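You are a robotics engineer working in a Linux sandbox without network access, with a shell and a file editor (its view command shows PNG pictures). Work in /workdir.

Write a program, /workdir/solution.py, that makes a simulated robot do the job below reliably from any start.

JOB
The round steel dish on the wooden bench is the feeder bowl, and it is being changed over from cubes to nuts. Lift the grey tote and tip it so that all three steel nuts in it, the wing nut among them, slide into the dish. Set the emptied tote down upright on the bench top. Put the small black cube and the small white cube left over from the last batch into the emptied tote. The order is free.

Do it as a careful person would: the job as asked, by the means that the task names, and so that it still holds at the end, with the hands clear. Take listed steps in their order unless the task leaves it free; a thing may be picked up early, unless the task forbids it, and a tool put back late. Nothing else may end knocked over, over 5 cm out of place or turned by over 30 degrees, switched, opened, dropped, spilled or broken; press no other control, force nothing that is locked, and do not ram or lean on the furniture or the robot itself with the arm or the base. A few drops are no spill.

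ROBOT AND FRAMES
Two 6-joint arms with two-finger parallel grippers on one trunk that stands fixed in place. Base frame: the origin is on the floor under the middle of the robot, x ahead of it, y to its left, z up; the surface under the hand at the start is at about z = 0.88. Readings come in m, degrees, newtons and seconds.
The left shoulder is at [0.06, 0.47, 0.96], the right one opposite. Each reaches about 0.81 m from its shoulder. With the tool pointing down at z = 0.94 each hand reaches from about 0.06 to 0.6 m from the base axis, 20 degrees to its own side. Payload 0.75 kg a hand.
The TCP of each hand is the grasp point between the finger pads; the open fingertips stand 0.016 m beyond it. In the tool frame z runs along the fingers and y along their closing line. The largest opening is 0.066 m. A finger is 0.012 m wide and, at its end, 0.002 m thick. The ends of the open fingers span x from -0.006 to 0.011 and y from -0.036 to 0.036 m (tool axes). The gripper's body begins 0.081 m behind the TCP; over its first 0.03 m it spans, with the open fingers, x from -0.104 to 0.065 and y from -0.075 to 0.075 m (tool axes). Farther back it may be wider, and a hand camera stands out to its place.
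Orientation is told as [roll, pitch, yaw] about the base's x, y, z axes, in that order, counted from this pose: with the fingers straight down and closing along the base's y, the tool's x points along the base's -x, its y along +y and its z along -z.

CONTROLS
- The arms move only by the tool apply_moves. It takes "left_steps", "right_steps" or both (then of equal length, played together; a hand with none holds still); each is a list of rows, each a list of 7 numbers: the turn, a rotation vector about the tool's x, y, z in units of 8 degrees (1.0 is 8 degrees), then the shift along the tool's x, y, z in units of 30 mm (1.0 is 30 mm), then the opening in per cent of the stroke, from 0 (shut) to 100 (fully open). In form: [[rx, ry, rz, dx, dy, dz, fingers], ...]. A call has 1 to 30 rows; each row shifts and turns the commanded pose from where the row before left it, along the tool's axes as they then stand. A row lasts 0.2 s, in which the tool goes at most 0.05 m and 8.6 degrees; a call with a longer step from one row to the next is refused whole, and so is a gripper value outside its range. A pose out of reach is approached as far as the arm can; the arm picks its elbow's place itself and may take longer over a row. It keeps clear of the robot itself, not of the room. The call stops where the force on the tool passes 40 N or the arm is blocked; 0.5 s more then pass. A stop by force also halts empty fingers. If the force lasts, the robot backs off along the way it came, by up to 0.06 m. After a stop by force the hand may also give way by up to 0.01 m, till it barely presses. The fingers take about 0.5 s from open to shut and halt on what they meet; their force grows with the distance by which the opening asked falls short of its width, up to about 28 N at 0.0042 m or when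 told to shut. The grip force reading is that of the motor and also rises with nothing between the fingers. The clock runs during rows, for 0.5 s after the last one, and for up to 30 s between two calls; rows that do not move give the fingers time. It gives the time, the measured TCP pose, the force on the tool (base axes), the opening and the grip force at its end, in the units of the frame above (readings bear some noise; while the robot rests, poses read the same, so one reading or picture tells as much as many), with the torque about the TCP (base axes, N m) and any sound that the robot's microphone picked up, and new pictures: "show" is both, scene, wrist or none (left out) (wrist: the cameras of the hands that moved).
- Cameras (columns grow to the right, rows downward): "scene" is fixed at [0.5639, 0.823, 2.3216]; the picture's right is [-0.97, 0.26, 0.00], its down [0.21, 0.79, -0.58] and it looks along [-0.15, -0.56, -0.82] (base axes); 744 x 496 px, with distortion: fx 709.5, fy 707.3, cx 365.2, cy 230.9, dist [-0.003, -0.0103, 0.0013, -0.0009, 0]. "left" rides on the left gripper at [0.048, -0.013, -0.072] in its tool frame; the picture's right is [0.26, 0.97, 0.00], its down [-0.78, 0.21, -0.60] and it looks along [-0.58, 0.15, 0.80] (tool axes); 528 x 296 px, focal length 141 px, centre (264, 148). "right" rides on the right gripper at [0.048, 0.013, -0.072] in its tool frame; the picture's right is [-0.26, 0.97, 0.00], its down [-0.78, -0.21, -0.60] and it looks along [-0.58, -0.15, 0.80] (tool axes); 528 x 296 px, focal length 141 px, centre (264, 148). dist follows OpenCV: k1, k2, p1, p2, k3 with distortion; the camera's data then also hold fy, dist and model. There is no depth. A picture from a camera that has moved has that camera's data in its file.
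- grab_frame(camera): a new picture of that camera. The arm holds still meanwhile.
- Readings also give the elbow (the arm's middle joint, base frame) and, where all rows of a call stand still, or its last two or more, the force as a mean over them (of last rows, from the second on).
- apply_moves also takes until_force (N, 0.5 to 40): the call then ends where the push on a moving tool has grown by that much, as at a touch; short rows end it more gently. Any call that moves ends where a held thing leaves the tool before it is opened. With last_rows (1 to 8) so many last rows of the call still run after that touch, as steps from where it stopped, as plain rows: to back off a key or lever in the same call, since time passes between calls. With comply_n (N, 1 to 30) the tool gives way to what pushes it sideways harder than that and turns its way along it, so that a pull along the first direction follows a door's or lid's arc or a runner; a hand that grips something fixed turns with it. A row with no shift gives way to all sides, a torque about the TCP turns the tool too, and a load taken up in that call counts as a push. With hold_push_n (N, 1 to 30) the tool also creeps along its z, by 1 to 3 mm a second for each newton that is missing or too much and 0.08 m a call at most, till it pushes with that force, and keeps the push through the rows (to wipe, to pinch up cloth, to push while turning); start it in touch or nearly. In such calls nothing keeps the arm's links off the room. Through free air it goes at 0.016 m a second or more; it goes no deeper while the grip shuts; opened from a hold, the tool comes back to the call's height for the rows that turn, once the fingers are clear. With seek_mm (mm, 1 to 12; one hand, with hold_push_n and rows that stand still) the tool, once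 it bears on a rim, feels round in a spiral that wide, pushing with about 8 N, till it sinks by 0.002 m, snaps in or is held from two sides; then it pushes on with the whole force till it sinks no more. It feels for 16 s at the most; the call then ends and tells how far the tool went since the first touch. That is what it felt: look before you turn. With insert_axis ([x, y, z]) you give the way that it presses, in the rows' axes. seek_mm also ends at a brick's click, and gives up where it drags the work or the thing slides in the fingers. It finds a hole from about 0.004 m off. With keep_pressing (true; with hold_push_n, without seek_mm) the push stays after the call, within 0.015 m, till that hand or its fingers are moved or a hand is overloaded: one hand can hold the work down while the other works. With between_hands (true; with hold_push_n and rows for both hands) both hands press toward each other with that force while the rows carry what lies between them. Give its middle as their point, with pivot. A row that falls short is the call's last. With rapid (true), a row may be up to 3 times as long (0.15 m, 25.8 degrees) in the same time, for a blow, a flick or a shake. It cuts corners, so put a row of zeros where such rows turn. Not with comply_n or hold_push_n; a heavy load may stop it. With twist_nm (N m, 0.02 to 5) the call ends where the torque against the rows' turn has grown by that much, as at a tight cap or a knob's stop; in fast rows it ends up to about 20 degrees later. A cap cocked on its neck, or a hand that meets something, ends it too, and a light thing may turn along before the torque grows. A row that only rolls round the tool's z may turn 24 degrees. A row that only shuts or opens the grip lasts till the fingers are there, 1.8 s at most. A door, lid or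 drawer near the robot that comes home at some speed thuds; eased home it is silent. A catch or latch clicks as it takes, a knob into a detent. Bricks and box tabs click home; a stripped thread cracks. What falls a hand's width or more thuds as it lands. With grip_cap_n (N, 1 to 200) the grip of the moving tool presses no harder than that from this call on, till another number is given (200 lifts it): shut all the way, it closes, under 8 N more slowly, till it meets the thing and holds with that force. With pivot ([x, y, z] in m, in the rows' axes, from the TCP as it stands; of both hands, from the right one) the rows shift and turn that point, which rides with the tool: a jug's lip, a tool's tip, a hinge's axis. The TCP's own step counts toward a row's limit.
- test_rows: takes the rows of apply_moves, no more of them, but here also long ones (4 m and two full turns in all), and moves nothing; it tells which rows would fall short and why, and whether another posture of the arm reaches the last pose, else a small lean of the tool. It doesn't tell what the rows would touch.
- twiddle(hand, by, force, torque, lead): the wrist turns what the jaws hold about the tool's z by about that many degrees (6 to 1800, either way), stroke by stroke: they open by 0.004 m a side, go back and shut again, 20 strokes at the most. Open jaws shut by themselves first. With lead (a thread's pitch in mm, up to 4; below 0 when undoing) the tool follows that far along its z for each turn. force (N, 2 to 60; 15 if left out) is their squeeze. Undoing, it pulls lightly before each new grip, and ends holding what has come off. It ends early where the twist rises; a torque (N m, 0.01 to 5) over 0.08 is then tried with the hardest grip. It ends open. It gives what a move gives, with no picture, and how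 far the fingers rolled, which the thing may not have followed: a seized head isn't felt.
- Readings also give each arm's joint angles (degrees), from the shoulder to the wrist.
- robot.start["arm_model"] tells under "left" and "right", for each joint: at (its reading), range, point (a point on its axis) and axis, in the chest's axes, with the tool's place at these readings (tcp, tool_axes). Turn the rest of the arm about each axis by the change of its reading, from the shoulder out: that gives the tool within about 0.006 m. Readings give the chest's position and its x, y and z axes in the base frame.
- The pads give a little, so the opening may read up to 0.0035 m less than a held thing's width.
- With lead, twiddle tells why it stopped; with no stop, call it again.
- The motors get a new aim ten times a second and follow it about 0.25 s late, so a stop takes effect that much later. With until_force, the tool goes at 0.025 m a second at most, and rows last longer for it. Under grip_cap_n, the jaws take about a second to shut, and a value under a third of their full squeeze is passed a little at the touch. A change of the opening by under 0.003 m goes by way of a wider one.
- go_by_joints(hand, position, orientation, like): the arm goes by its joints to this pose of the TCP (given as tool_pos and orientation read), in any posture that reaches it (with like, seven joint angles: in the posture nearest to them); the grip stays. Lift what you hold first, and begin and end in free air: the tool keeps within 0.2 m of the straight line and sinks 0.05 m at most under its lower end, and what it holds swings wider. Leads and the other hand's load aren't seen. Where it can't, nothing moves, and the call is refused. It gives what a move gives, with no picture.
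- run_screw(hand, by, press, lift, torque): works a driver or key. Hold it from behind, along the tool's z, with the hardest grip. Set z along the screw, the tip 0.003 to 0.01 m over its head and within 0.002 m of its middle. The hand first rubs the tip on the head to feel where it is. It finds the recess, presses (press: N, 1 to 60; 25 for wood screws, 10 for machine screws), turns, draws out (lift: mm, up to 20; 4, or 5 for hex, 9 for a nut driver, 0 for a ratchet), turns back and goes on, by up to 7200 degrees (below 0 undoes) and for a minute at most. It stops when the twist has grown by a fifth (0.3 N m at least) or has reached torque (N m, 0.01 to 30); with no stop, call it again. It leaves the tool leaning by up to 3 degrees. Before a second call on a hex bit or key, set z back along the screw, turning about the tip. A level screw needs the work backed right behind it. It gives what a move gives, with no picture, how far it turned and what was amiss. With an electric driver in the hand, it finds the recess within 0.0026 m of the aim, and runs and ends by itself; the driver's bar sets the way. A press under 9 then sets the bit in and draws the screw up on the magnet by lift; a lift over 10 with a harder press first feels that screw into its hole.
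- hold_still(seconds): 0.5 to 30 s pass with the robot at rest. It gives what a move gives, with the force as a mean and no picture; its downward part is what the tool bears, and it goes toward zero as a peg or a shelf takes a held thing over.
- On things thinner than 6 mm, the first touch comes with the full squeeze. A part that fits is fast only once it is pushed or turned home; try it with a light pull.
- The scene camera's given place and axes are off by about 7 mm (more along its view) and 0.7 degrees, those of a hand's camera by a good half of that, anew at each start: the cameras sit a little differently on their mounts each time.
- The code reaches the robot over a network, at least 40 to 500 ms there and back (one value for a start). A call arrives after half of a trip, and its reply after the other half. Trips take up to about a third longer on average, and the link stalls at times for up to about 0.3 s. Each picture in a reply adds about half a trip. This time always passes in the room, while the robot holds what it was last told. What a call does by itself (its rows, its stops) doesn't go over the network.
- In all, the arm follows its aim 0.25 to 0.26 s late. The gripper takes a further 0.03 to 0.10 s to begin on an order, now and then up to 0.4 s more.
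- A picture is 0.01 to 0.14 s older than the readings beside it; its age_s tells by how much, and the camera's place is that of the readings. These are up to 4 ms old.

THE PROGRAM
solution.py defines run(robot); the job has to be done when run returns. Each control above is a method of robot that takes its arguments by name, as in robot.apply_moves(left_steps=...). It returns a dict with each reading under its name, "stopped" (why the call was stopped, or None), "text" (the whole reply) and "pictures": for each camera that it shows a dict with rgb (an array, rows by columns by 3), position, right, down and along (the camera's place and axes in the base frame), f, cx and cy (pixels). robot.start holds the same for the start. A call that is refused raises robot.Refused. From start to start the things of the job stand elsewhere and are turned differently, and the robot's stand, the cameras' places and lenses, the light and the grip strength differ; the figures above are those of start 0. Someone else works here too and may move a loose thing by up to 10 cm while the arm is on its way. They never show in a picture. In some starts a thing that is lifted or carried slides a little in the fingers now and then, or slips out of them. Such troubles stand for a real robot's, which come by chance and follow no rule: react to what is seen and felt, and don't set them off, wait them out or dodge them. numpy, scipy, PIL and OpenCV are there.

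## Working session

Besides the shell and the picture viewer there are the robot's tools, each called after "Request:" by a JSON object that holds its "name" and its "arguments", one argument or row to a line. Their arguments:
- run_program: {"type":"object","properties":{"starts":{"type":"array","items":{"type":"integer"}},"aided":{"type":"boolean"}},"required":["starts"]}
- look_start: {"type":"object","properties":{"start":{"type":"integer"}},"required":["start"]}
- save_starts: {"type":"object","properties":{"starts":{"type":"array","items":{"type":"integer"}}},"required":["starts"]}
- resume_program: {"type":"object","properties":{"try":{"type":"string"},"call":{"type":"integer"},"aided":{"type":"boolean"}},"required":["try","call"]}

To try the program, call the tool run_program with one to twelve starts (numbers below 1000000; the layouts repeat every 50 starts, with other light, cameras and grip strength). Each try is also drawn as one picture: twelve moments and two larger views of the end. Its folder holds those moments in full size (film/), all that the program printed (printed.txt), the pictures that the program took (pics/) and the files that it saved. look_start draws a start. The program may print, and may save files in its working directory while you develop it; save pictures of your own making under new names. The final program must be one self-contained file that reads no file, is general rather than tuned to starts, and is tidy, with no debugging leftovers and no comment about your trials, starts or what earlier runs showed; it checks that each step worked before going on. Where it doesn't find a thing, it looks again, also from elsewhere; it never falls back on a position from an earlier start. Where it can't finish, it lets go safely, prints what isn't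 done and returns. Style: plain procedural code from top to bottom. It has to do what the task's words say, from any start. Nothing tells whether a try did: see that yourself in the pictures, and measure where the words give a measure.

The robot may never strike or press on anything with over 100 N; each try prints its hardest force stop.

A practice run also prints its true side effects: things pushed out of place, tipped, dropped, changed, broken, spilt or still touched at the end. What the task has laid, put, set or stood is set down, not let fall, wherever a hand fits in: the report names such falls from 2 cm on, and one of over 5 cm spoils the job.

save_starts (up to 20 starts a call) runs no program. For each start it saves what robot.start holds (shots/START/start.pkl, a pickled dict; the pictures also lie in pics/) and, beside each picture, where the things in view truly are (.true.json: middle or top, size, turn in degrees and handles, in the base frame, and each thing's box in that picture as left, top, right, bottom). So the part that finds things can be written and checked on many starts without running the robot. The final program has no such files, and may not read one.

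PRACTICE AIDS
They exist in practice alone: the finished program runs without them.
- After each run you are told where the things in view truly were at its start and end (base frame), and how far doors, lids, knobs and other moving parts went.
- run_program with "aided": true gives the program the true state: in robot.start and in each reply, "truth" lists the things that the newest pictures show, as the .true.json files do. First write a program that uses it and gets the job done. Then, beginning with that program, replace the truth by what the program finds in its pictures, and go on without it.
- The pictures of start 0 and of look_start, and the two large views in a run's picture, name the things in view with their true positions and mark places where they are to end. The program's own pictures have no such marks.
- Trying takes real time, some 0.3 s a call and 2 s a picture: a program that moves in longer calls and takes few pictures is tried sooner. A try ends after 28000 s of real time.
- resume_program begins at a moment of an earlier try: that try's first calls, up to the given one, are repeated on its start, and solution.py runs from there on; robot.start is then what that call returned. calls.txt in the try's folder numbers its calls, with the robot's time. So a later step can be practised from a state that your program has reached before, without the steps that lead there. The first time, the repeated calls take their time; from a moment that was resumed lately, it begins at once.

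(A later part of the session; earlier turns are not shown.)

View /tmp/a.png

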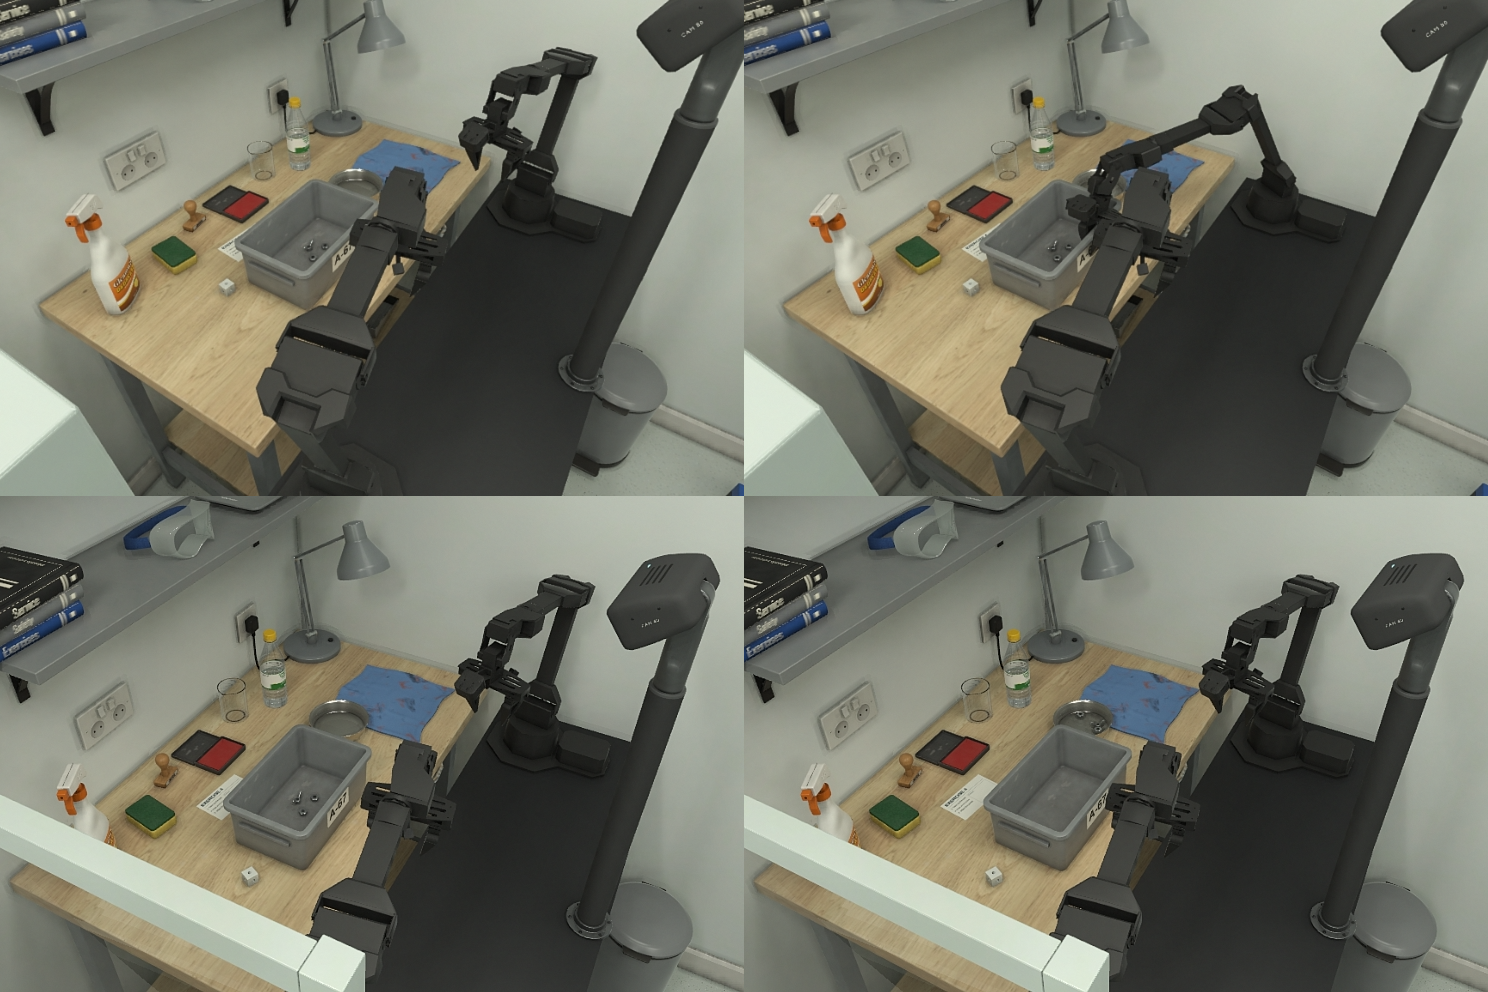

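```bash
cd /workdir/dev; cat src/a_head.py src/b_vision.py
```

```text
"""Tip the nuts from the tote into the dish, set the tote down and put both cubes in it.

Things are found by fitting their outlines to the pictures. The right hand
carries the tote by its near wall and pours over one corner, while the left
hand's camera watches that corner and the dish. A pose is a pair of a place
and a frame (a rotation matrix); angles are in degrees.
"""
import itertools

import cv2
import numpy as np
from scipy.spatial.transform import Rotation

X, Y, Z = np.eye(3)
DOWN = np.diag([-1.0, 1.0, -1.0])
BENCH = 0.88
WORK_AREA = np.array([0.2, -0.5]), np.array([0.72, 0.46])
CUBES = ("black cube", "white cube")

# The things, each measured from the middle of its foot.
TOTE_HALF, TOTE_HEIGHT, TOTE_FLOOR, TOTE_FLANGE = np.array([0.1, 0.15]), 0.12, 0.004, 0.013
TOTE_GRIP = np.array([-0.09, 0.0, 0.08])
TOTE_LIP = np.array([0.087, 0.137, 0.12])
DISH_RADIUS, DISH_HEIGHT = 0.074, 0.039
CUBE_HALF = 0.0121
NUT_CLUTTER = 600

# The robot.
SIDE = {"left": 1, "right": -1}
UPPER_ARM, FOREARM, HAND = np.array([0.06, 0, 0.3]), 0.3, 0.2
JOINTS_LOW = np.array([-170, -60, 30, -170, 10, -170])
JOINTS_HIGH = np.array([170, 67, 168, 170, 123, 170])
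FAST, EASY, SLOW = 1.0, 0.55, 0.3
ATTEMPTS = 7
TRAVEL_HEIGHT = BENCH + 0.19
LIFTING_REACH, NEAREST_STAND = 0.56, 0.395
GOOD_WIDTH = {"tote": (0.002, 0.0105), "black cube": (0.017, 0.037), "white cube": (0.017, 0.037)}

STATE = {}
THINGS = {}


class Setback(Exception):
    """A step did not work out and has to be made safe and begun again."""


# ---------------------------------------------------------------- geometry

def turn(vector):
    """Rotation matrix of a rotation vector."""
    return Rotation.from_rotvec(np.radians(vector)).as_matrix()


def turn_vector(frame):
    return np.degrees(Rotation.from_matrix(frame).as_rotvec())


def heading(vector):
    return np.degrees(np.arctan2(vector[1], vector[0]))


def length(vector):
    return np.linalg.norm(vector, axis=-1)


def ramp(value, zero, one):
    return np.clip((value - zero) / (one - zero), 0, 1)


def box_points(low, high, step=0.012):
    spans = [np.linspace(a, b, int(np.ceil(abs(b - a) / step)) + 1) for a, b in zip(low, high)]
    return np.stack(np.meshgrid(*spans), -1).reshape(-1, 3)


def pointing(yaw, lean):
    """The frame of a hand that leans from straight down toward a compass direction."""
    return turn(yaw * Z) @ turn(-lean * Y) @ DOWN


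def tipped(direction, tilt, skew):
    """The frame of the tote tipped toward a compass direction, skewed so that one corner is lowest."""
    return turn(direction * Z) @ turn(tilt * Y) @ turn(-skew * Z)


def righting(frame):
    """The small turn that would stand a frame upright."""
    return turn(np.degrees(np.cross(frame[:, 2], Z)))


# ---------------------------------------------------------------- shapes
# A shape is a table of edge points: place, direction, the normals of the two
# faces that meet there, and the weight where both faces show. The origin of
# a thing is the middle of its foot.

def edge_point(place, first, second, crease):
    along = np.cross(first, second)
    return np.r_[place, along / length(along), first, second, crease]


def ring(half_x, half_y, radius, z, step, arc_points):
    """Places and outward normals along a level rectangle with round corners."""
    points = []
    for quarter in range(4):
        frame = turn(90 * quarter * Z)
        out, side = (half_y, half_x) if quarter % 2 else (half_x, half_y)
        count = int(round(2 * (side - radius) / step))
        for i in range(count):
            points.append((frame @ [out, (side - radius) * ((2 * i + 1) / count - 1), z], frame @ X))
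        for i in range(arc_points):
            normal = turn(90 * (i + 0.5) / arc_points * Z) @ X
            points.append((frame @ ([out - radius, side - radius, z] + radius * normal), frame @ normal))
    return points


def tote_shape():
    rows = [edge_point(p, Z, n, 0.2) for p, n in ring(0.0995, 0.1495, 0.022, 0.1175, 0.024, 2)]
    rows += [edge_point(p, n, n - 0.2 * Z, 0.7) for p, n in ring(0.0995, 0.1495, 0.022, 0.1093, 0.024, 2)]
    rows += [np.r_[p, np.cross(Z, n), Z, Z, 0.6] for p, n in ring(0.087, 0.137, 0.01, 0.1175, 0.024, 0)]
    rows += [edge_point(p, n - 0.11 * Z, -Z, 0.4) for p, n in ring(0.0893, 0.1395, 0.0145, 0.002, 0.024, 0)]
    rows += [edge_point(p, turn(-15 * Z) @ n - 0.01 / (0.11 - z) * Z, turn(15 * Z) @ n - 0.01 / (0.11 - z) * Z, 0)
             for z in (0.015, 0.04, 0.065) for p, n in ring(0.0895, 0.14, 0.0145, z, 1, 3)]
    rows += [edge_point(p, -n, Z, 0.6) for p, n in ring(0.0865, 0.1365, 0.01, 0.008, 0.024, 0)]
    return np.float32(rows)


def dish_shape():
    return np.float32([edge_point(p, Z, 0.01 * n - Z, 1)
                       for p, n in ring(DISH_RADIUS, DISH_RADIUS, DISH_RADIUS, DISH_HEIGHT, 1, 12)])


def cube_shape():
    faces = [X, Y, Z, -X, -Y, -Z]
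    return np.float32([edge_point(CUBE_HALF * (Z + a + b + along * np.cross(a, b)), a, b, 0.3)
                       for i, a in enumerate(faces) for b in faces[:i] if a @ b == 0
                       for along in (-0.7, -0.35, 0, 0.35, 0.7)])


SHAPE = {"tote": tote_shape(), "dish": dish_shape(), "black cube": cube_shape(), "white cube": cube_shape()}
ENOUGH_IN_SIGHT = {"tote": 0.4, "dish": 0.6, "black cube": 0.75, "white cube": 0.75}
LEAST_MERIT = {"near a guess": {"tote": 0.345, "dish": 0.38, "black cube": 0.455, "white cube": 0.455},
               "scene": {"tote": 0.38, "dish": 0.42, "black cube": 0.6, "white cube": 0.5},
               "hand": {"tote": 0.48, "dish": 0.5, "black cube": 0.58, "white cube": 0.57}}


# ---------------------------------------------------------------- pictures

def project(view, points):
    """Columns and rows of points given in the base frame."""
    local = (points - view["position"]) @ view["axes"]
    return local[..., :2] / np.maximum(local[..., 2:], 1e-3) * view["f"] + view["centre"]


def silhouette(view, name, place, frame):
    return cv2.convexHull(np.int32(project(view, place + SHAPE[name][:, :3] @ frame.T)))


def colour_planes(rgb):
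    """Log brightness, red against blue, and green against both."""
    red, green, blue = np.log(cv2.GaussianBlur(np.float32(rgb), (0, 0), 0.7) + 6).transpose(2, 0, 1)
    return np.dstack([(red + green + blue) / 3, red - blue, green - (red + blue) / 2])


def wood_colour(rgb):
    """The bench's colour in this camera: the large patch that is warmer than the room."""
    pixels = colour_planes(rgb).reshape(-1, 3)
    pixels = pixels[pixels[:, 0] > np.percentile(pixels[:, 0], 40)]
    warmth = pixels[:, 1] - np.percentile(pixels[:, 1], 30)
    return np.median(pixels[(warmth > 0.2) & (warmth < 0.5)], axis=0)


def past_fingers(view, place, frame, opening):
    """1 where a hand's camera sees past its own fingers and a cube between them."""
    sections = ((0.016, (-0.008, 0.013), (-0.002, 0.006)), (-0.035, (-0.025, 0.018), (0.001, 0.042)),
                (-0.065, (-0.04, 0.015), (0.003, 0.055)))
    mask = np.ones(view["size"], np.float32)
    for side in (-1, 1):
        corners = np.array([[x, side * (opening / 2 + y), z] for z, xs, ys in sections for x in xs for y in ys])
        cv2.fillConvexPoly(mask, cv2.convexHull(np.int32(project(view, place + corners @ frame.T))), 0)
    if 0.017 < opening < 0.034:
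        corners = np.array(list(itertools.product((-0.015, 0.019), (-0.014, 0.014), (-0.008, 0.024))))
        cv2.fillConvexPoly(mask, cv2.convexHull(np.int32(project(view, place + corners @ frame.T))), 0)
    return mask


def edge_distances(rgb, wooden):
    """Distance to the nearest edge for each of 16 edge directions, stacked one below the other."""
    rgb = np.float32(rgb)
    level = cv2.GaussianBlur(rgb.mean(axis=2), (0, 0), 5) + 25
    planes = cv2.GaussianBlur(rgb, (0, 0), 0.9) @ np.float32([[0.33, 0.8], [0.33, 0], [0.33, -0.8]])
    slopes = (cv2.Sobel(planes, cv2.CV_32F, 1, 0) + 1j * cv2.Sobel(planes, cv2.CV_32F, 0, 1)) / 8
    grain = cv2.erode(np.float32(wooden), np.ones((5, 5)))
    slope = np.sqrt((slopes ** 2).sum(axis=2)) / level * (1 - 0.6 * grain)
    edges = cv2.Canny(np.int16(4000 * slope.real), np.int16(4000 * slope.imag), 60, 120, L2gradient=True) > 0
    facing = np.angle(slope) / np.pi * 16
    alike = [edges & (abs((facing - k + 8) % 16 - 8) < 1.7) for k in range(16)]
    return np.vstack([np.minimum(cv2.distanceTransform(np.uint8(~mask), cv2.DIST_L2, 5), 999) for mask in alike])


def make_view(picture, wood, fingers=None):
    """Prepare a picture for fitting: where each thing's colour is, and where the edges are."""
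    rgb, f, cx, cy = (picture[key] for key in ("rgb", "f", "cx", "cy"))
    if "dist" in picture:
        lens, ideal = (np.array([[f, 0, cx], [0, fy, cy], [0, 0, 1]]) for fy in (picture["fy"], f))
        rgb = cv2.undistort(rgb, lens, np.array(picture["dist"], float), None, ideal)
    view = {"position": np.array(picture["position"]), "f": float(f), "centre": (float(cx), float(cy)),
            "axes": np.column_stack([picture[key] for key in ("right", "down", "along")]),
            "size": rgb.shape[:2], "on hand": bool(fingers)}
    view["open"] = past_fingers(view, *fingers) if fingers else np.ones(view["size"], np.float32)
    planes = colour_planes(rgb) - wood
    light, cool, green = planes[..., 0], planes[..., 1] / -0.33, planes[..., 2]
    wooden = (abs(cool) < 0.25) & (abs(green) < 0.05) & (light > -0.7)
    if wooden.mean() > 0.01:
        light = light - float(np.percentile(light[wooden], 65))
    plain = ramp(cool, 2.0, 1.6) * ramp(abs(green), 0.2, 0.12)
    grey = plain * ramp(cool + 0.6 * np.maximum(0, -0.3 - light), 0.2, 0.5)
    view["colour"], view["light"] = planes, light
    view["tote"] = grey * ramp(light, -1.7, -1.3) * ramp(light, 0.5, 0.25)
    view["dish"] = grey * ramp(light, -1.4, -1.0)
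    sheen = 0.7 * grey * ramp(light, -0.1, -0.35)
    view["black cube"] = np.maximum(plain * ramp(cool, -0.5, 0) * ramp(light, -0.5, -0.85), sheen * view["on hand"])
    view["white cube"] = grey * ramp(light, -0.55, -0.3)
    view["edges"] = edge_distances(rgb, wooden)
    return view


# ---------------------------------------------------------------- fitting

def sample(image, columns, rows):
    return cv2.remap(image, columns, rows, cv2.INTER_LINEAR)


def past_rim(eye, floor):
    """By how much the sight lines to points on the tote's floor clear its rim, all in the tote's own axes."""
    share = TOTE_HEIGHT / np.maximum(eye[..., 2:], TOTE_HEIGHT)
    return (TOTE_LIP - abs(floor + share * (eye - floor)))[..., :2].min(axis=-1)


def agreement(view, name, places, frames, blur):
    """For each pose: how well the thing's outline fits the picture, and how much of it is in sight."""
    shape = SHAPE[name]
    to_camera = np.float32(view["axes"].T @ frames)
    eye = np.float32(np.einsum("nji,nj->ni", frames, view["position"] - places))
    x, y, z = (to_camera @ shape[:, :3].T - to_camera @ eye[..., None]).transpose(1, 0, 2)
    dx, dy, dz = (to_camera @ shape[:, 3:6].T).transpose(1, 0, 2)
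    scale = view["f"] / np.maximum(z, 1e-3)
    u, v = x * scale + view["centre"][0], y * scale + view["centre"][1]
    across_u, across_v = dy * z - y * dz, x * dz - dx * z
    first, second = (np.float32(eye @ n.T > (n * shape[:, :3]).sum(axis=1)) for n in (shape[:, 6:9], shape[:, 9:12]))
    in_sight = sample(view["open"], u, v)
    weight = abs(first - second) + first * second * shape[:, 12]
    if name == "tote":
        inner = (abs(shape[:, :2]) < TOTE_LIP[:2]).all(axis=1)
        weight[:, inner] *= past_rim(eye[:, None], shape[inner, :3]) > 0
    shown, outline = weight * in_sight, abs(first - second) * in_sight

    facing = np.round(np.arctan2(across_v, across_u) * (16 / np.pi)) % 16
    on_edge = 1 / (1 + (sample(view["edges"], u, v + facing * view["size"][0]) / blur) ** 2)
    edge_fit = (shown * on_edge).sum(axis=1) / (shown.sum(axis=1) + 1)

    step = (second - first) * (1 + blur) / (np.hypot(across_u, across_v) + 1e-9)
    within, beyond = (u - step * across_u, v - step * across_v), (u + step * across_u, v + step * across_v)
    inside, outside = sample(view[name], *within), sample(view[name], *beyond)
    if name in CUBES and view["on hand"]:
        lighter = sample(view["light"], *within) - sample(view["light"], *beyond)
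        outside *= ramp(lighter if name == "white cube" else -lighter, 0.35, 0.05)
    colour_fit = (outline * inside * (1 - 0.6 * outside)).sum(axis=1) / (outline.sum(axis=1) + 1)
    return edge_fit * (0.25 + 0.75 * colour_fit), shown.sum(axis=1) / (weight.sum(axis=1) + 1e-6)


def refine(view, name, pose, pivot, spread, tries):
    """Evolve the pose that fits best near a guess; gives the pose and its merit, from 0 to 1.

    The seven unknowns are a shift, a spin about the thing's own axis and a
    turn about the pivot; spread holds the likely size of each.
    """
    dice = np.random.default_rng(0)
    genes = dice.normal(size=(tries, 7)) * dice.uniform(0.3, 1.3, (tries, 1))
    widest = np.clip(0.6 * spread[0] * view["f"] / length(pose[0] - view["position"]), 2, 8)
    for blur in np.r_[np.geomspace(widest, 1.2, 22), [1.2] * 6]:
        change = genes * spread
        swing = turn(change[:, 4:])
        places = pivot + np.einsum("nij,nj->ni", swing, pose[0] + change[:, :3] - pivot)
        frames = swing @ pose[1] @ turn(np.outer(change[:, 3], Z))
        fit, in_sight = agreement(view, name, places, frames, float(blur))
        merit = fit * ramp(in_sight, 0, ENOUGH_IN_SIGHT[name])
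        order = np.argsort(0.004 * (genes ** 2).sum(axis=1) - merit * in_sight ** 0.25)[:50]
        a, b, c = genes[dice.choice(order, (3, 250))]
        genes = np.vstack([genes[order], a + 0.6 * (b - c) + dice.normal(size=a.shape) * 0.01 * blur])
    return (places[order[0]], frames[order[0]]), merit[order[0]]


def search(view, name, low, high, yaws):
    """The best few matches, with their merits, for a thing that stands upright within a patch of the bench."""
    step = {"tote": 0.018, "dish": 0.008}.get(name, 0.005)
    columns, rows = np.meshgrid(np.arange(low[0], high[0], step), np.arange(low[1], high[1], step))
    grid = np.column_stack([columns.ravel(), rows.ravel(), np.full(rows.size, BENCH)])
    blur = float(np.clip(0.5 * step * view["f"] / np.median(length(grid - view["position"])), 1.5, 7))
    scores = np.zeros((len(yaws), len(grid)))
    for i, yaw in enumerate(yaws):
        fit, in_sight = agreement(view, name, grid, np.tile(turn(yaw * Z), (len(grid), 1, 1)), blur)
        scores[i] = fit * ramp(in_sight, 0, ENOUGH_IN_SIGHT[name])
    sway = 3 if view["on hand"] else 1
    spread = [step, step, 0.004 * sway, 6 if name == "tote" else 20, sway, sway, 0]
    matches = []
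    while len(matches) < 3 and (not matches or scores.max() > 0.1):
        i, j = np.unravel_index(scores.argmax(), scores.shape)
        scores[:, length(grid - grid[j]) < 0.03] = 0
        matches.append(refine(view, name, (grid[j], turn(yaws[i] * Z)), grid[j], spread, 600))
    return sorted(matches, key=lambda match: -match[1])


def spot(view, name, guess=None, radius=0.05):
    """The pose of a thing on the bench, near a guess or anywhere in the work area, or None."""
    low, high = (guess[0] - radius, guess[0] + radius) if guess else WORK_AREA
    near_yaw = heading(guess[1][:, 0]) if guess else 0
    if name == "tote":
        yaws = near_yaw + np.array([-6, 0, 6]) if guess else np.arange(-90, 90, 10)
    else:
        yaws = [0] if name == "dish" else [0, 22, 45, 67]
    period = 180 if name == "tote" else 90
    least = LEAST_MERIT["near a guess" if guess else "hand" if view["on hand"] else "scene"][name]
    for (place, frame), merit in search(view, name, low, high, yaws):
        frame = frame @ turn(period * np.round((near_yaw - heading(frame[:, 0])) / period) * Z)
        if guess:
            aligned = name != "tote" or length(turn_vector(frame @ guess[1].T)) < 13
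            merit *= aligned and length((place - guess[0])[:2]) < 1.2 * radius
        if merit > least:
            return place, frame
    return None


def shades(view, image, points):
    """An image's values where a view shows some points."""
    columns, rows = np.float32(project(view, points)).T
    return sample(image, np.atleast_2d(columns), np.atleast_2d(rows)).T


def glint(view, place, frame):
    """How far the brightest speck on the tote's floor stands out. Nuts sparkle; plain faces and straight edges don't."""
    lines = np.ones((1, 7)), np.ones((7, 1)), np.eye(7), np.eye(7)[::-1]
    sparkle = np.min([cv2.morphologyEx(view["light"], cv2.MORPH_TOPHAT, np.uint8(line)) for line in lines], axis=0)
    floor = box_points([-0.08, -0.13, 0.009], [0.08, 0.13, 0.009], 0.002)
    floor = floor[past_rim((view["position"] - place) @ frame, floor) > 0.008]
    return shades(view, sparkle * cv2.erode(view["open"], np.ones((9, 9))), place + floor @ frame.T).max()


def clutter(view, place, frame):
    """The area, in square millimetres, over which things in the dish break its round shading."""
    x, y = np.meshgrid(*[np.arange(-70, 71) / 1000] * 2)
    inside = place + np.dstack([x, y, np.full_like(x, 0.02)]) @ frame.T
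    slope_y, slope_x = np.gradient(cv2.GaussianBlur(shades(view, view["light"], inside), (0, 0), 1))
    radius = np.hypot(x, y) + 1e-6
    around = np.minimum(abs(slope_x * y - slope_y * x) / radius, 0.06) * (radius < 0.057)
    return (cv2.GaussianBlur(around, (0, 0), 3) > 0.022).sum()


def novelty(before, after):
    """How far anything stands out that has turned up on the bench around the dish, between two mapped views."""
    change = cv2.GaussianBlur(after["colour"] - before["colour"], (0, 0), 1.2)
    change = length(change - cv2.GaussianBlur(change, (0, 0), 4))
    for view in (before, after):
        for name, pose in view["map"].items():
            outline = silhouette(view, name, *pose)
            cv2.fillConvexPoly(change, outline, 0)
            cv2.polylines(change, [outline], True, 0, 18 if name == "tote" else 10)
    bench = after["map"]["dish"][0] + box_points([-0.2, -0.2, 0], [0.2, 0.2, 0], 0.003)
    return shades(after, change, bench[bench[:, 0] > WORK_AREA[0][0] + 0.1]).max()
```

```bash
cd /workdir/dev; cat src/c_motion.py
```

```text
# ---------------------------------------------------------------- arms

def shoulder(hand):
    return np.array([0.06, 0.47 * SIDE[hand], 0.96])


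def joints_for(hand, place, frame):
    """The six joint angles of a pose; out of reach, those of the arm stretched toward it."""
    wrist = place - HAND * frame[:, 2] - shoulder(hand)
    upper, crook = length(UPPER_ARM), np.arctan2(UPPER_ARM[0], UPPER_ARM[2])
    bend = np.arccos(np.clip((wrist @ wrist - upper ** 2 - FOREARM ** 2) / (2 * upper * FOREARM), -1, 0.956))
    lean = np.arctan2(length(wrist[:2]), wrist[2]) - np.arctan2(FOREARM * np.sin(bend), upper + FOREARM * np.cos(bend))
    forearm = turn(heading(wrist) * Z) @ turn(np.degrees(lean + bend) * Y)
    return np.r_[heading(wrist), np.degrees([lean - crook, bend + crook]),
                 Rotation.from_matrix(forearm.T @ frame).as_euler("ZYZ", degrees=True)]


def pose_for(hand, joints):
    upper = turn(joints[0] * Z) @ turn(joints[1] * Y)
    forearm = upper @ turn(joints[2] * Y)
    frame = forearm @ Rotation.from_euler("ZYZ", joints[3:], degrees=True).as_matrix()
    return shoulder(hand) + upper @ UPPER_ARM + FOREARM * forearm[:, 2] + HAND * frame[:, 2], frame


def slack(hand, place, frame):
    """How many degrees the joint nearest to its limit has to spare in a pose."""
    joints = joints_for(hand, place, frame)
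    return min((joints - JOINTS_LOW).min(), (JOINTS_HIGH - joints).min())


def within_reach(hand, place, frame):
    """A pose, drawn a little toward the shoulder where the hand would not reach it otherwise."""
    places = [place + share * (shoulder(hand) - place) * [1, 1, 0] for share in np.linspace(0, 0.2, 21)]
    return max(places, key=lambda point: min(slack(hand, point, frame), 3)), frame


def tool_pose(hand):
    reply = STATE["reply"]
    frame = Rotation.from_euler("xyz", reply[hand + "_orientation"], degrees=True).as_matrix() @ DOWN
    return np.array(reply[hand + "_tool_pos"]), frame


def grip_width(hand):
    return STATE["reply"][hand + "_grip_width"]


def holds(hand):
    """Whether the fingers squeeze their load, and at the width that it should have."""
    low, high = GOOD_WIDTH[STATE[hand]["load"]]
    return low < grip_width(hand) < high and STATE["reply"][hand + "_grasp_force"] > 8


def play(hand, poses):
    """Send one row for each pose and check the load; tells whether all rows were played."""
    arm, rows = STATE[hand], []
    for (last_place, last_frame), (place, frame) in zip([arm["command"]] + poses, poses):
        rows.append(np.r_[turn_vector(last_frame.T @ frame) / 8, last_frame.T @ (place - last_place) / 0.03,
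                          arm["opening"]].tolist())
    STATE["reply"] = reply = STATE["robot"].apply_moves(**{hand + "_steps": rows})
    cut_short = bool(reply["stopped"]) or "out of reach" in reply["text"]
    arm["command"] = tool_pose(hand) if cut_short else poses[-1]
    if arm["firm"] and not holds(hand):
        arm["firm"] = False
        raise Setback(f"the {arm['load']} slipped")
    return not cut_short


def glide(hand, place, frame, pace):
    """Lead the command to a pose, with all joints turning evenly and without dipping on the way."""
    arm = STATE[hand]
    start = joints_for(hand, *arm["command"])
    end = np.clip(joints_for(hand, place, frame), JOINTS_LOW - 2, JOINTS_HIGH + 2)
    probes = [pose_for(hand, joints) for joints in np.linspace(start, end, 9)]
    rows = 8 * max(max(length(b[0] - a[0]) / 0.045, length(turn_vector(a[1].T @ b[1])) / 7.8)
                   for a, b in zip(probes, probes[1:]))
    rows = int(max(rows, abs(end - start).max() / 9) / pace) + 1
    path = []
    for share in np.arange(1, rows + 1) / rows:
        point, facing = pose_for(hand, start + share * (end - start))
        point[2] = max(point[2], (1 - share) * probes[0][0][2] + share * probes[-1][0][2])
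        path.append((point, facing))
    batch = 6 if arm["firm"] else 30
    return all(play(hand, path[i:i + batch]) for i in range(0, rows, batch))


def move(hand, place, frame, pace=FAST, within=None):
    """Bring a hand to a pose. The soft joints trail, so the command leads by what they lacked before."""
    arm, place = STATE[hand], np.array(place, float)
    if slack(hand, place, frame) < 0:
        raise Setback(f"the {hand} hand can't reach {np.round(place, 2)}")
    if length(place - tool_pose(hand)[0]) > 0.06:
        arm["lead"], arm["twist"] = (0.014 if arm["load"] == "tote" else 0.004) * Z, np.zeros(3)
    halt = None
    for _ in range(5):
        arrived = glide(hand, place + arm["lead"], turn(arm["twist"]) @ frame, pace)
        here, facing = tool_pose(hand)
        if not arrived:
            if halt is not None and length(here - halt) < 0.01:
                break
            halt, pace = here, min(pace, EASY)
            continue
        lag = arm["command"][0] - here
        if lag[2] < -0.018 or length(lag[:2]) > 0.03:
            glide(hand, here + arm["lead"], facing, EASY)
            break
        arm["lead"] = np.clip(lag, [-0.015, -0.015, -0.012], [0.015, 0.015, 0.045])
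        arm["twist"] = np.clip(turn_vector(arm["command"][1] @ facing.T), -4, 4)
        if within is None or length(place - here) < within:
            return
    if length(place - here) > 0.02:
        raise Setback(f"the {hand} arm is blocked")


def lower(hand, place, frame):
    """Let a load down toward a place in small steps, until the hand stays behind because the load bears."""
    arm = STATE[hand]
    point, facing = np.r_[(place + arm["lead"])[:2], arm["command"][0][2]], turn(arm["twist"]) @ frame
    arm["firm"] = False
    while tool_pose(hand)[0][2] - point[2] < 0.016:
        point = point - 0.007 * Z
        if point[2] < place[2] - 0.06:
            raise Setback(f"the {arm['load']} found no footing")
        glide(hand, point, facing, SLOW)
    glide(hand, point + 0.014 * Z, facing, SLOW)


def set_fingers(hand, opening):
    arm = STATE[hand]
    arm["opening"] = opening
    if opening:
        arm["load"], arm["firm"] = None, False
    for _ in range(3):
        if play(hand, [arm["command"]] * 3):
            break


def rise(hand):
    """Take a hand straight up until it is above the things on the bench."""
    place, frame = tool_pose(hand)
    if place[2] < TRAVEL_HEIGHT - 0.02:
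        place[2] = TRAVEL_HEIGHT + 0.015
        for _ in range(3):
            if glide(hand, place, frame, FAST):
                break


def travel(hand, place, frame, pace=FAST):
    """Go to a pose by a way that leads over the things on the bench."""
    rise(hand)
    if place[2] < TRAVEL_HEIGHT - 0.01:
        move(hand, *within_reach(hand, np.r_[place[:2], TRAVEL_HEIGHT], frame), pace)
    move(hand, place, frame, pace)


def park(hand):
    place = np.array([0.11, 0.21 * SIDE[hand], 1.1])
    if length(tool_pose(hand)[0] - place) > 0.04:
        travel(hand, place, pointing(-78 * SIDE[hand], 0))


# ---------------------------------------------------------------- looking

LOOKOUTS = ((0.25, 0.29, 1.14, 10, 6), (0.32, 0.28, 1.14, 10, 12), (0.39, 0.27, 1.14, 12, 18),
            (0.44, 0.24, 1.12, 22, 23), (0.48, 0.2, 1.09, 35, 25))


def take_view(camera):
    picture = STATE["robot"].grab_frame(camera=camera)["pictures"][camera]
    if camera in SIDE:
        return make_view(picture, STATE["wood"][camera], (*tool_pose(camera), grip_width(camera)))
    return make_view(dict(picture, position=picture["position"] + STATE["scene shift"]), STATE["wood"][camera])


def note(view, names):
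    """Put on the map those of the named things that a view shows; gives the names of the rest."""
    missing = []
    for name in names:
        pose = spot(view, name)
        if not pose:
            missing.append(name)
            continue
        # From afar a hand's camera is less exact than the scene camera, so it only confirms a place nearby.
        confirmed = view["on hand"] and name in THINGS and length((pose[0] - THINGS[name][0])[:2]) < 0.035
        THINGS[name] = THINGS[name][0] if confirmed else np.r_[pose[0][:2], BENCH], turn(heading(pose[1][:, 0]) * Z)
    return missing


def calibrate(tote):
    """Bring the map up to date, and shift it and the scene camera so that the tote is where a hand has found it."""
    note(take_view("scene"), ("tote", "dish"))
    shift = (tote - THINGS["tote"][0]) * [1, 1, 0]
    STATE["scene shift"] += shift
    THINGS.update({name: (place + shift, frame) for name, (place, frame) in THINGS.items()})


def align(view):
    """Correct the pose of a hand's camera so that it sees the tote where the map has it."""
    seen = spot(view, "tote")
    if not seen or length(turn_vector(THINGS["tote"][1] @ seen[1].T)) > 10:
        return view
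    error = THINGS["tote"][1] @ seen[1].T
    return dict(view, position=THINGS["tote"][0] + error @ (view["position"] - seen[0]), axes=error @ view["axes"])


def locate(names, from_close=()):
    """Map the things and give the scene view. The hands look for named ones that are hidden or wanted from close by."""
    for hand in SIDE:
        park(hand)
    scene = take_view("scene")
    unseen = note(scene, SHAPE)
    missing = [name for name in names if name in unseen or name in from_close]
    for hand in ("left", "right") if missing == ["white cube"] else ("right", "left"):
        for x, y, z, yaw, lean in LOOKOUTS:
            if missing:
                travel(hand, [x, y * SIDE[hand], z], pointing(-yaw * SIDE[hand], lean))
                view = take_view(hand)
                missing = note(view if "tote" in missing else align(view), missing)
        park(hand)
    if missing:
        raise Setback("can't find the " + " or the ".join(missing))
    return dict(scene, map=dict(THINGS))


def close_in(hand, name, stages, looks):
    """Lead a hand through poses that are given relative to a thing, looking from the first few; gives its place."""
    place, frame = THINGS[name]
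    layout = frame
    travel(hand, place + frame @ stages[0][0], frame @ stages[0][1])
    for stage, (offset, facing) in enumerate(stages[1:], 1):
        if stage <= looks:
            seen = spot(take_view(hand), name, (place, frame), 0.06 if stage == 1 else 0.035)
            if not seen:
                raise Setback(f"the {name} is not where it was")
            # The wrist is not quite turned as it reads, so directions are taken from the map and the level bench.
            here, frame = tool_pose(hand)[0], seen[1]
            layout = THINGS[name][1] if name == "tote" else righting(frame) @ frame
            change = frame.T @ (seen[0] - here) + layout.T @ (here - place)
            if name == "tote" and stage > 1:
                change[1] = 0  # The tote's ends are out of sight from this close.
            place = place + layout @ change
        move(hand, place + layout @ offset, frame @ facing, EASY, within=0.004 if stage == len(stages) - 1 else 0.008)
    return place


# ---------------------------------------------------------------- room to move

def hand_points(opening):
    """Points that fill the gripper, in its own axes."""
    half = opening / 100 * 0.033
    boxes = [([-0.112, -0.023, -0.14], [-0.04, 0.023, -0.085]), ([0.03, -0.026, -0.11], [0.066, 0.026, -0.068]),
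             ([-0.04, -0.055, -0.14], [0.035, 0.055, -0.08]), ([-0.035, -0.035, -0.22], [0.035, 0.035, -0.14])]
    for side in (-1, 1):
        boxes += [([-0.008, side * half, -0.02], [0.012, side * (half + 0.008), 0.016]),
                  ([-0.02, side * half, -0.045], [0.016, side * (half + 0.024), -0.02]),
                  ([-0.035, side * half, -0.11], [0.02, side * (half + 0.043), -0.045])]
    return np.vstack([box_points(low, high) for low, high in boxes])


def clearance(points):
    """The least distance of some points from the walls of the tote and the dish, and from the work area's bounds."""
    beyond = (abs((points - THINGS["tote"][0]) @ THINGS["tote"][1])[:, :2] - TOTE_HALF).max(axis=1)
    radial = length((points - THINGS["dish"][0])[:, :2]) - DISH_RADIUS
    gaps = [(WORK_AREA[1][0] - points[:, 0]).min(), (points[:, 1] - WORK_AREA[0][1] + 0.1).min()]
    for outside, height in ((beyond, TOTE_HEIGHT), (radial, DISH_HEIGHT)):
        sideways = np.maximum(np.maximum(outside, -TOTE_FLANGE - outside), 0)
        gaps.append(np.hypot(sideways, np.maximum(points[:, 2] - BENCH - height, 0)).min())
    return min(gaps)


def ease(hand, points, place, frame, stand_off):
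    """How much room a hand has at a pose and on the way in: up to 1.4, and 0 or less where there is none."""
    before = place - stand_off * frame[:, 2]
    spare = min(slack(hand, point, frame) for point in (place, before, np.maximum(before, [-9, -9, TRAVEL_HEIGHT])))
    if spare < 5 or slack(hand, place + 0.04 * (place - shoulder(hand)), frame) < 0:
        return -1
    room = min(clearance(place + points @ frame.T), clearance((place + before) / 2 + points @ frame.T))
    scores = ramp(spare, 0, 30), ramp(room, 0, 0.035)
    return min(scores) * (1 + 0.4 * max(scores))
```

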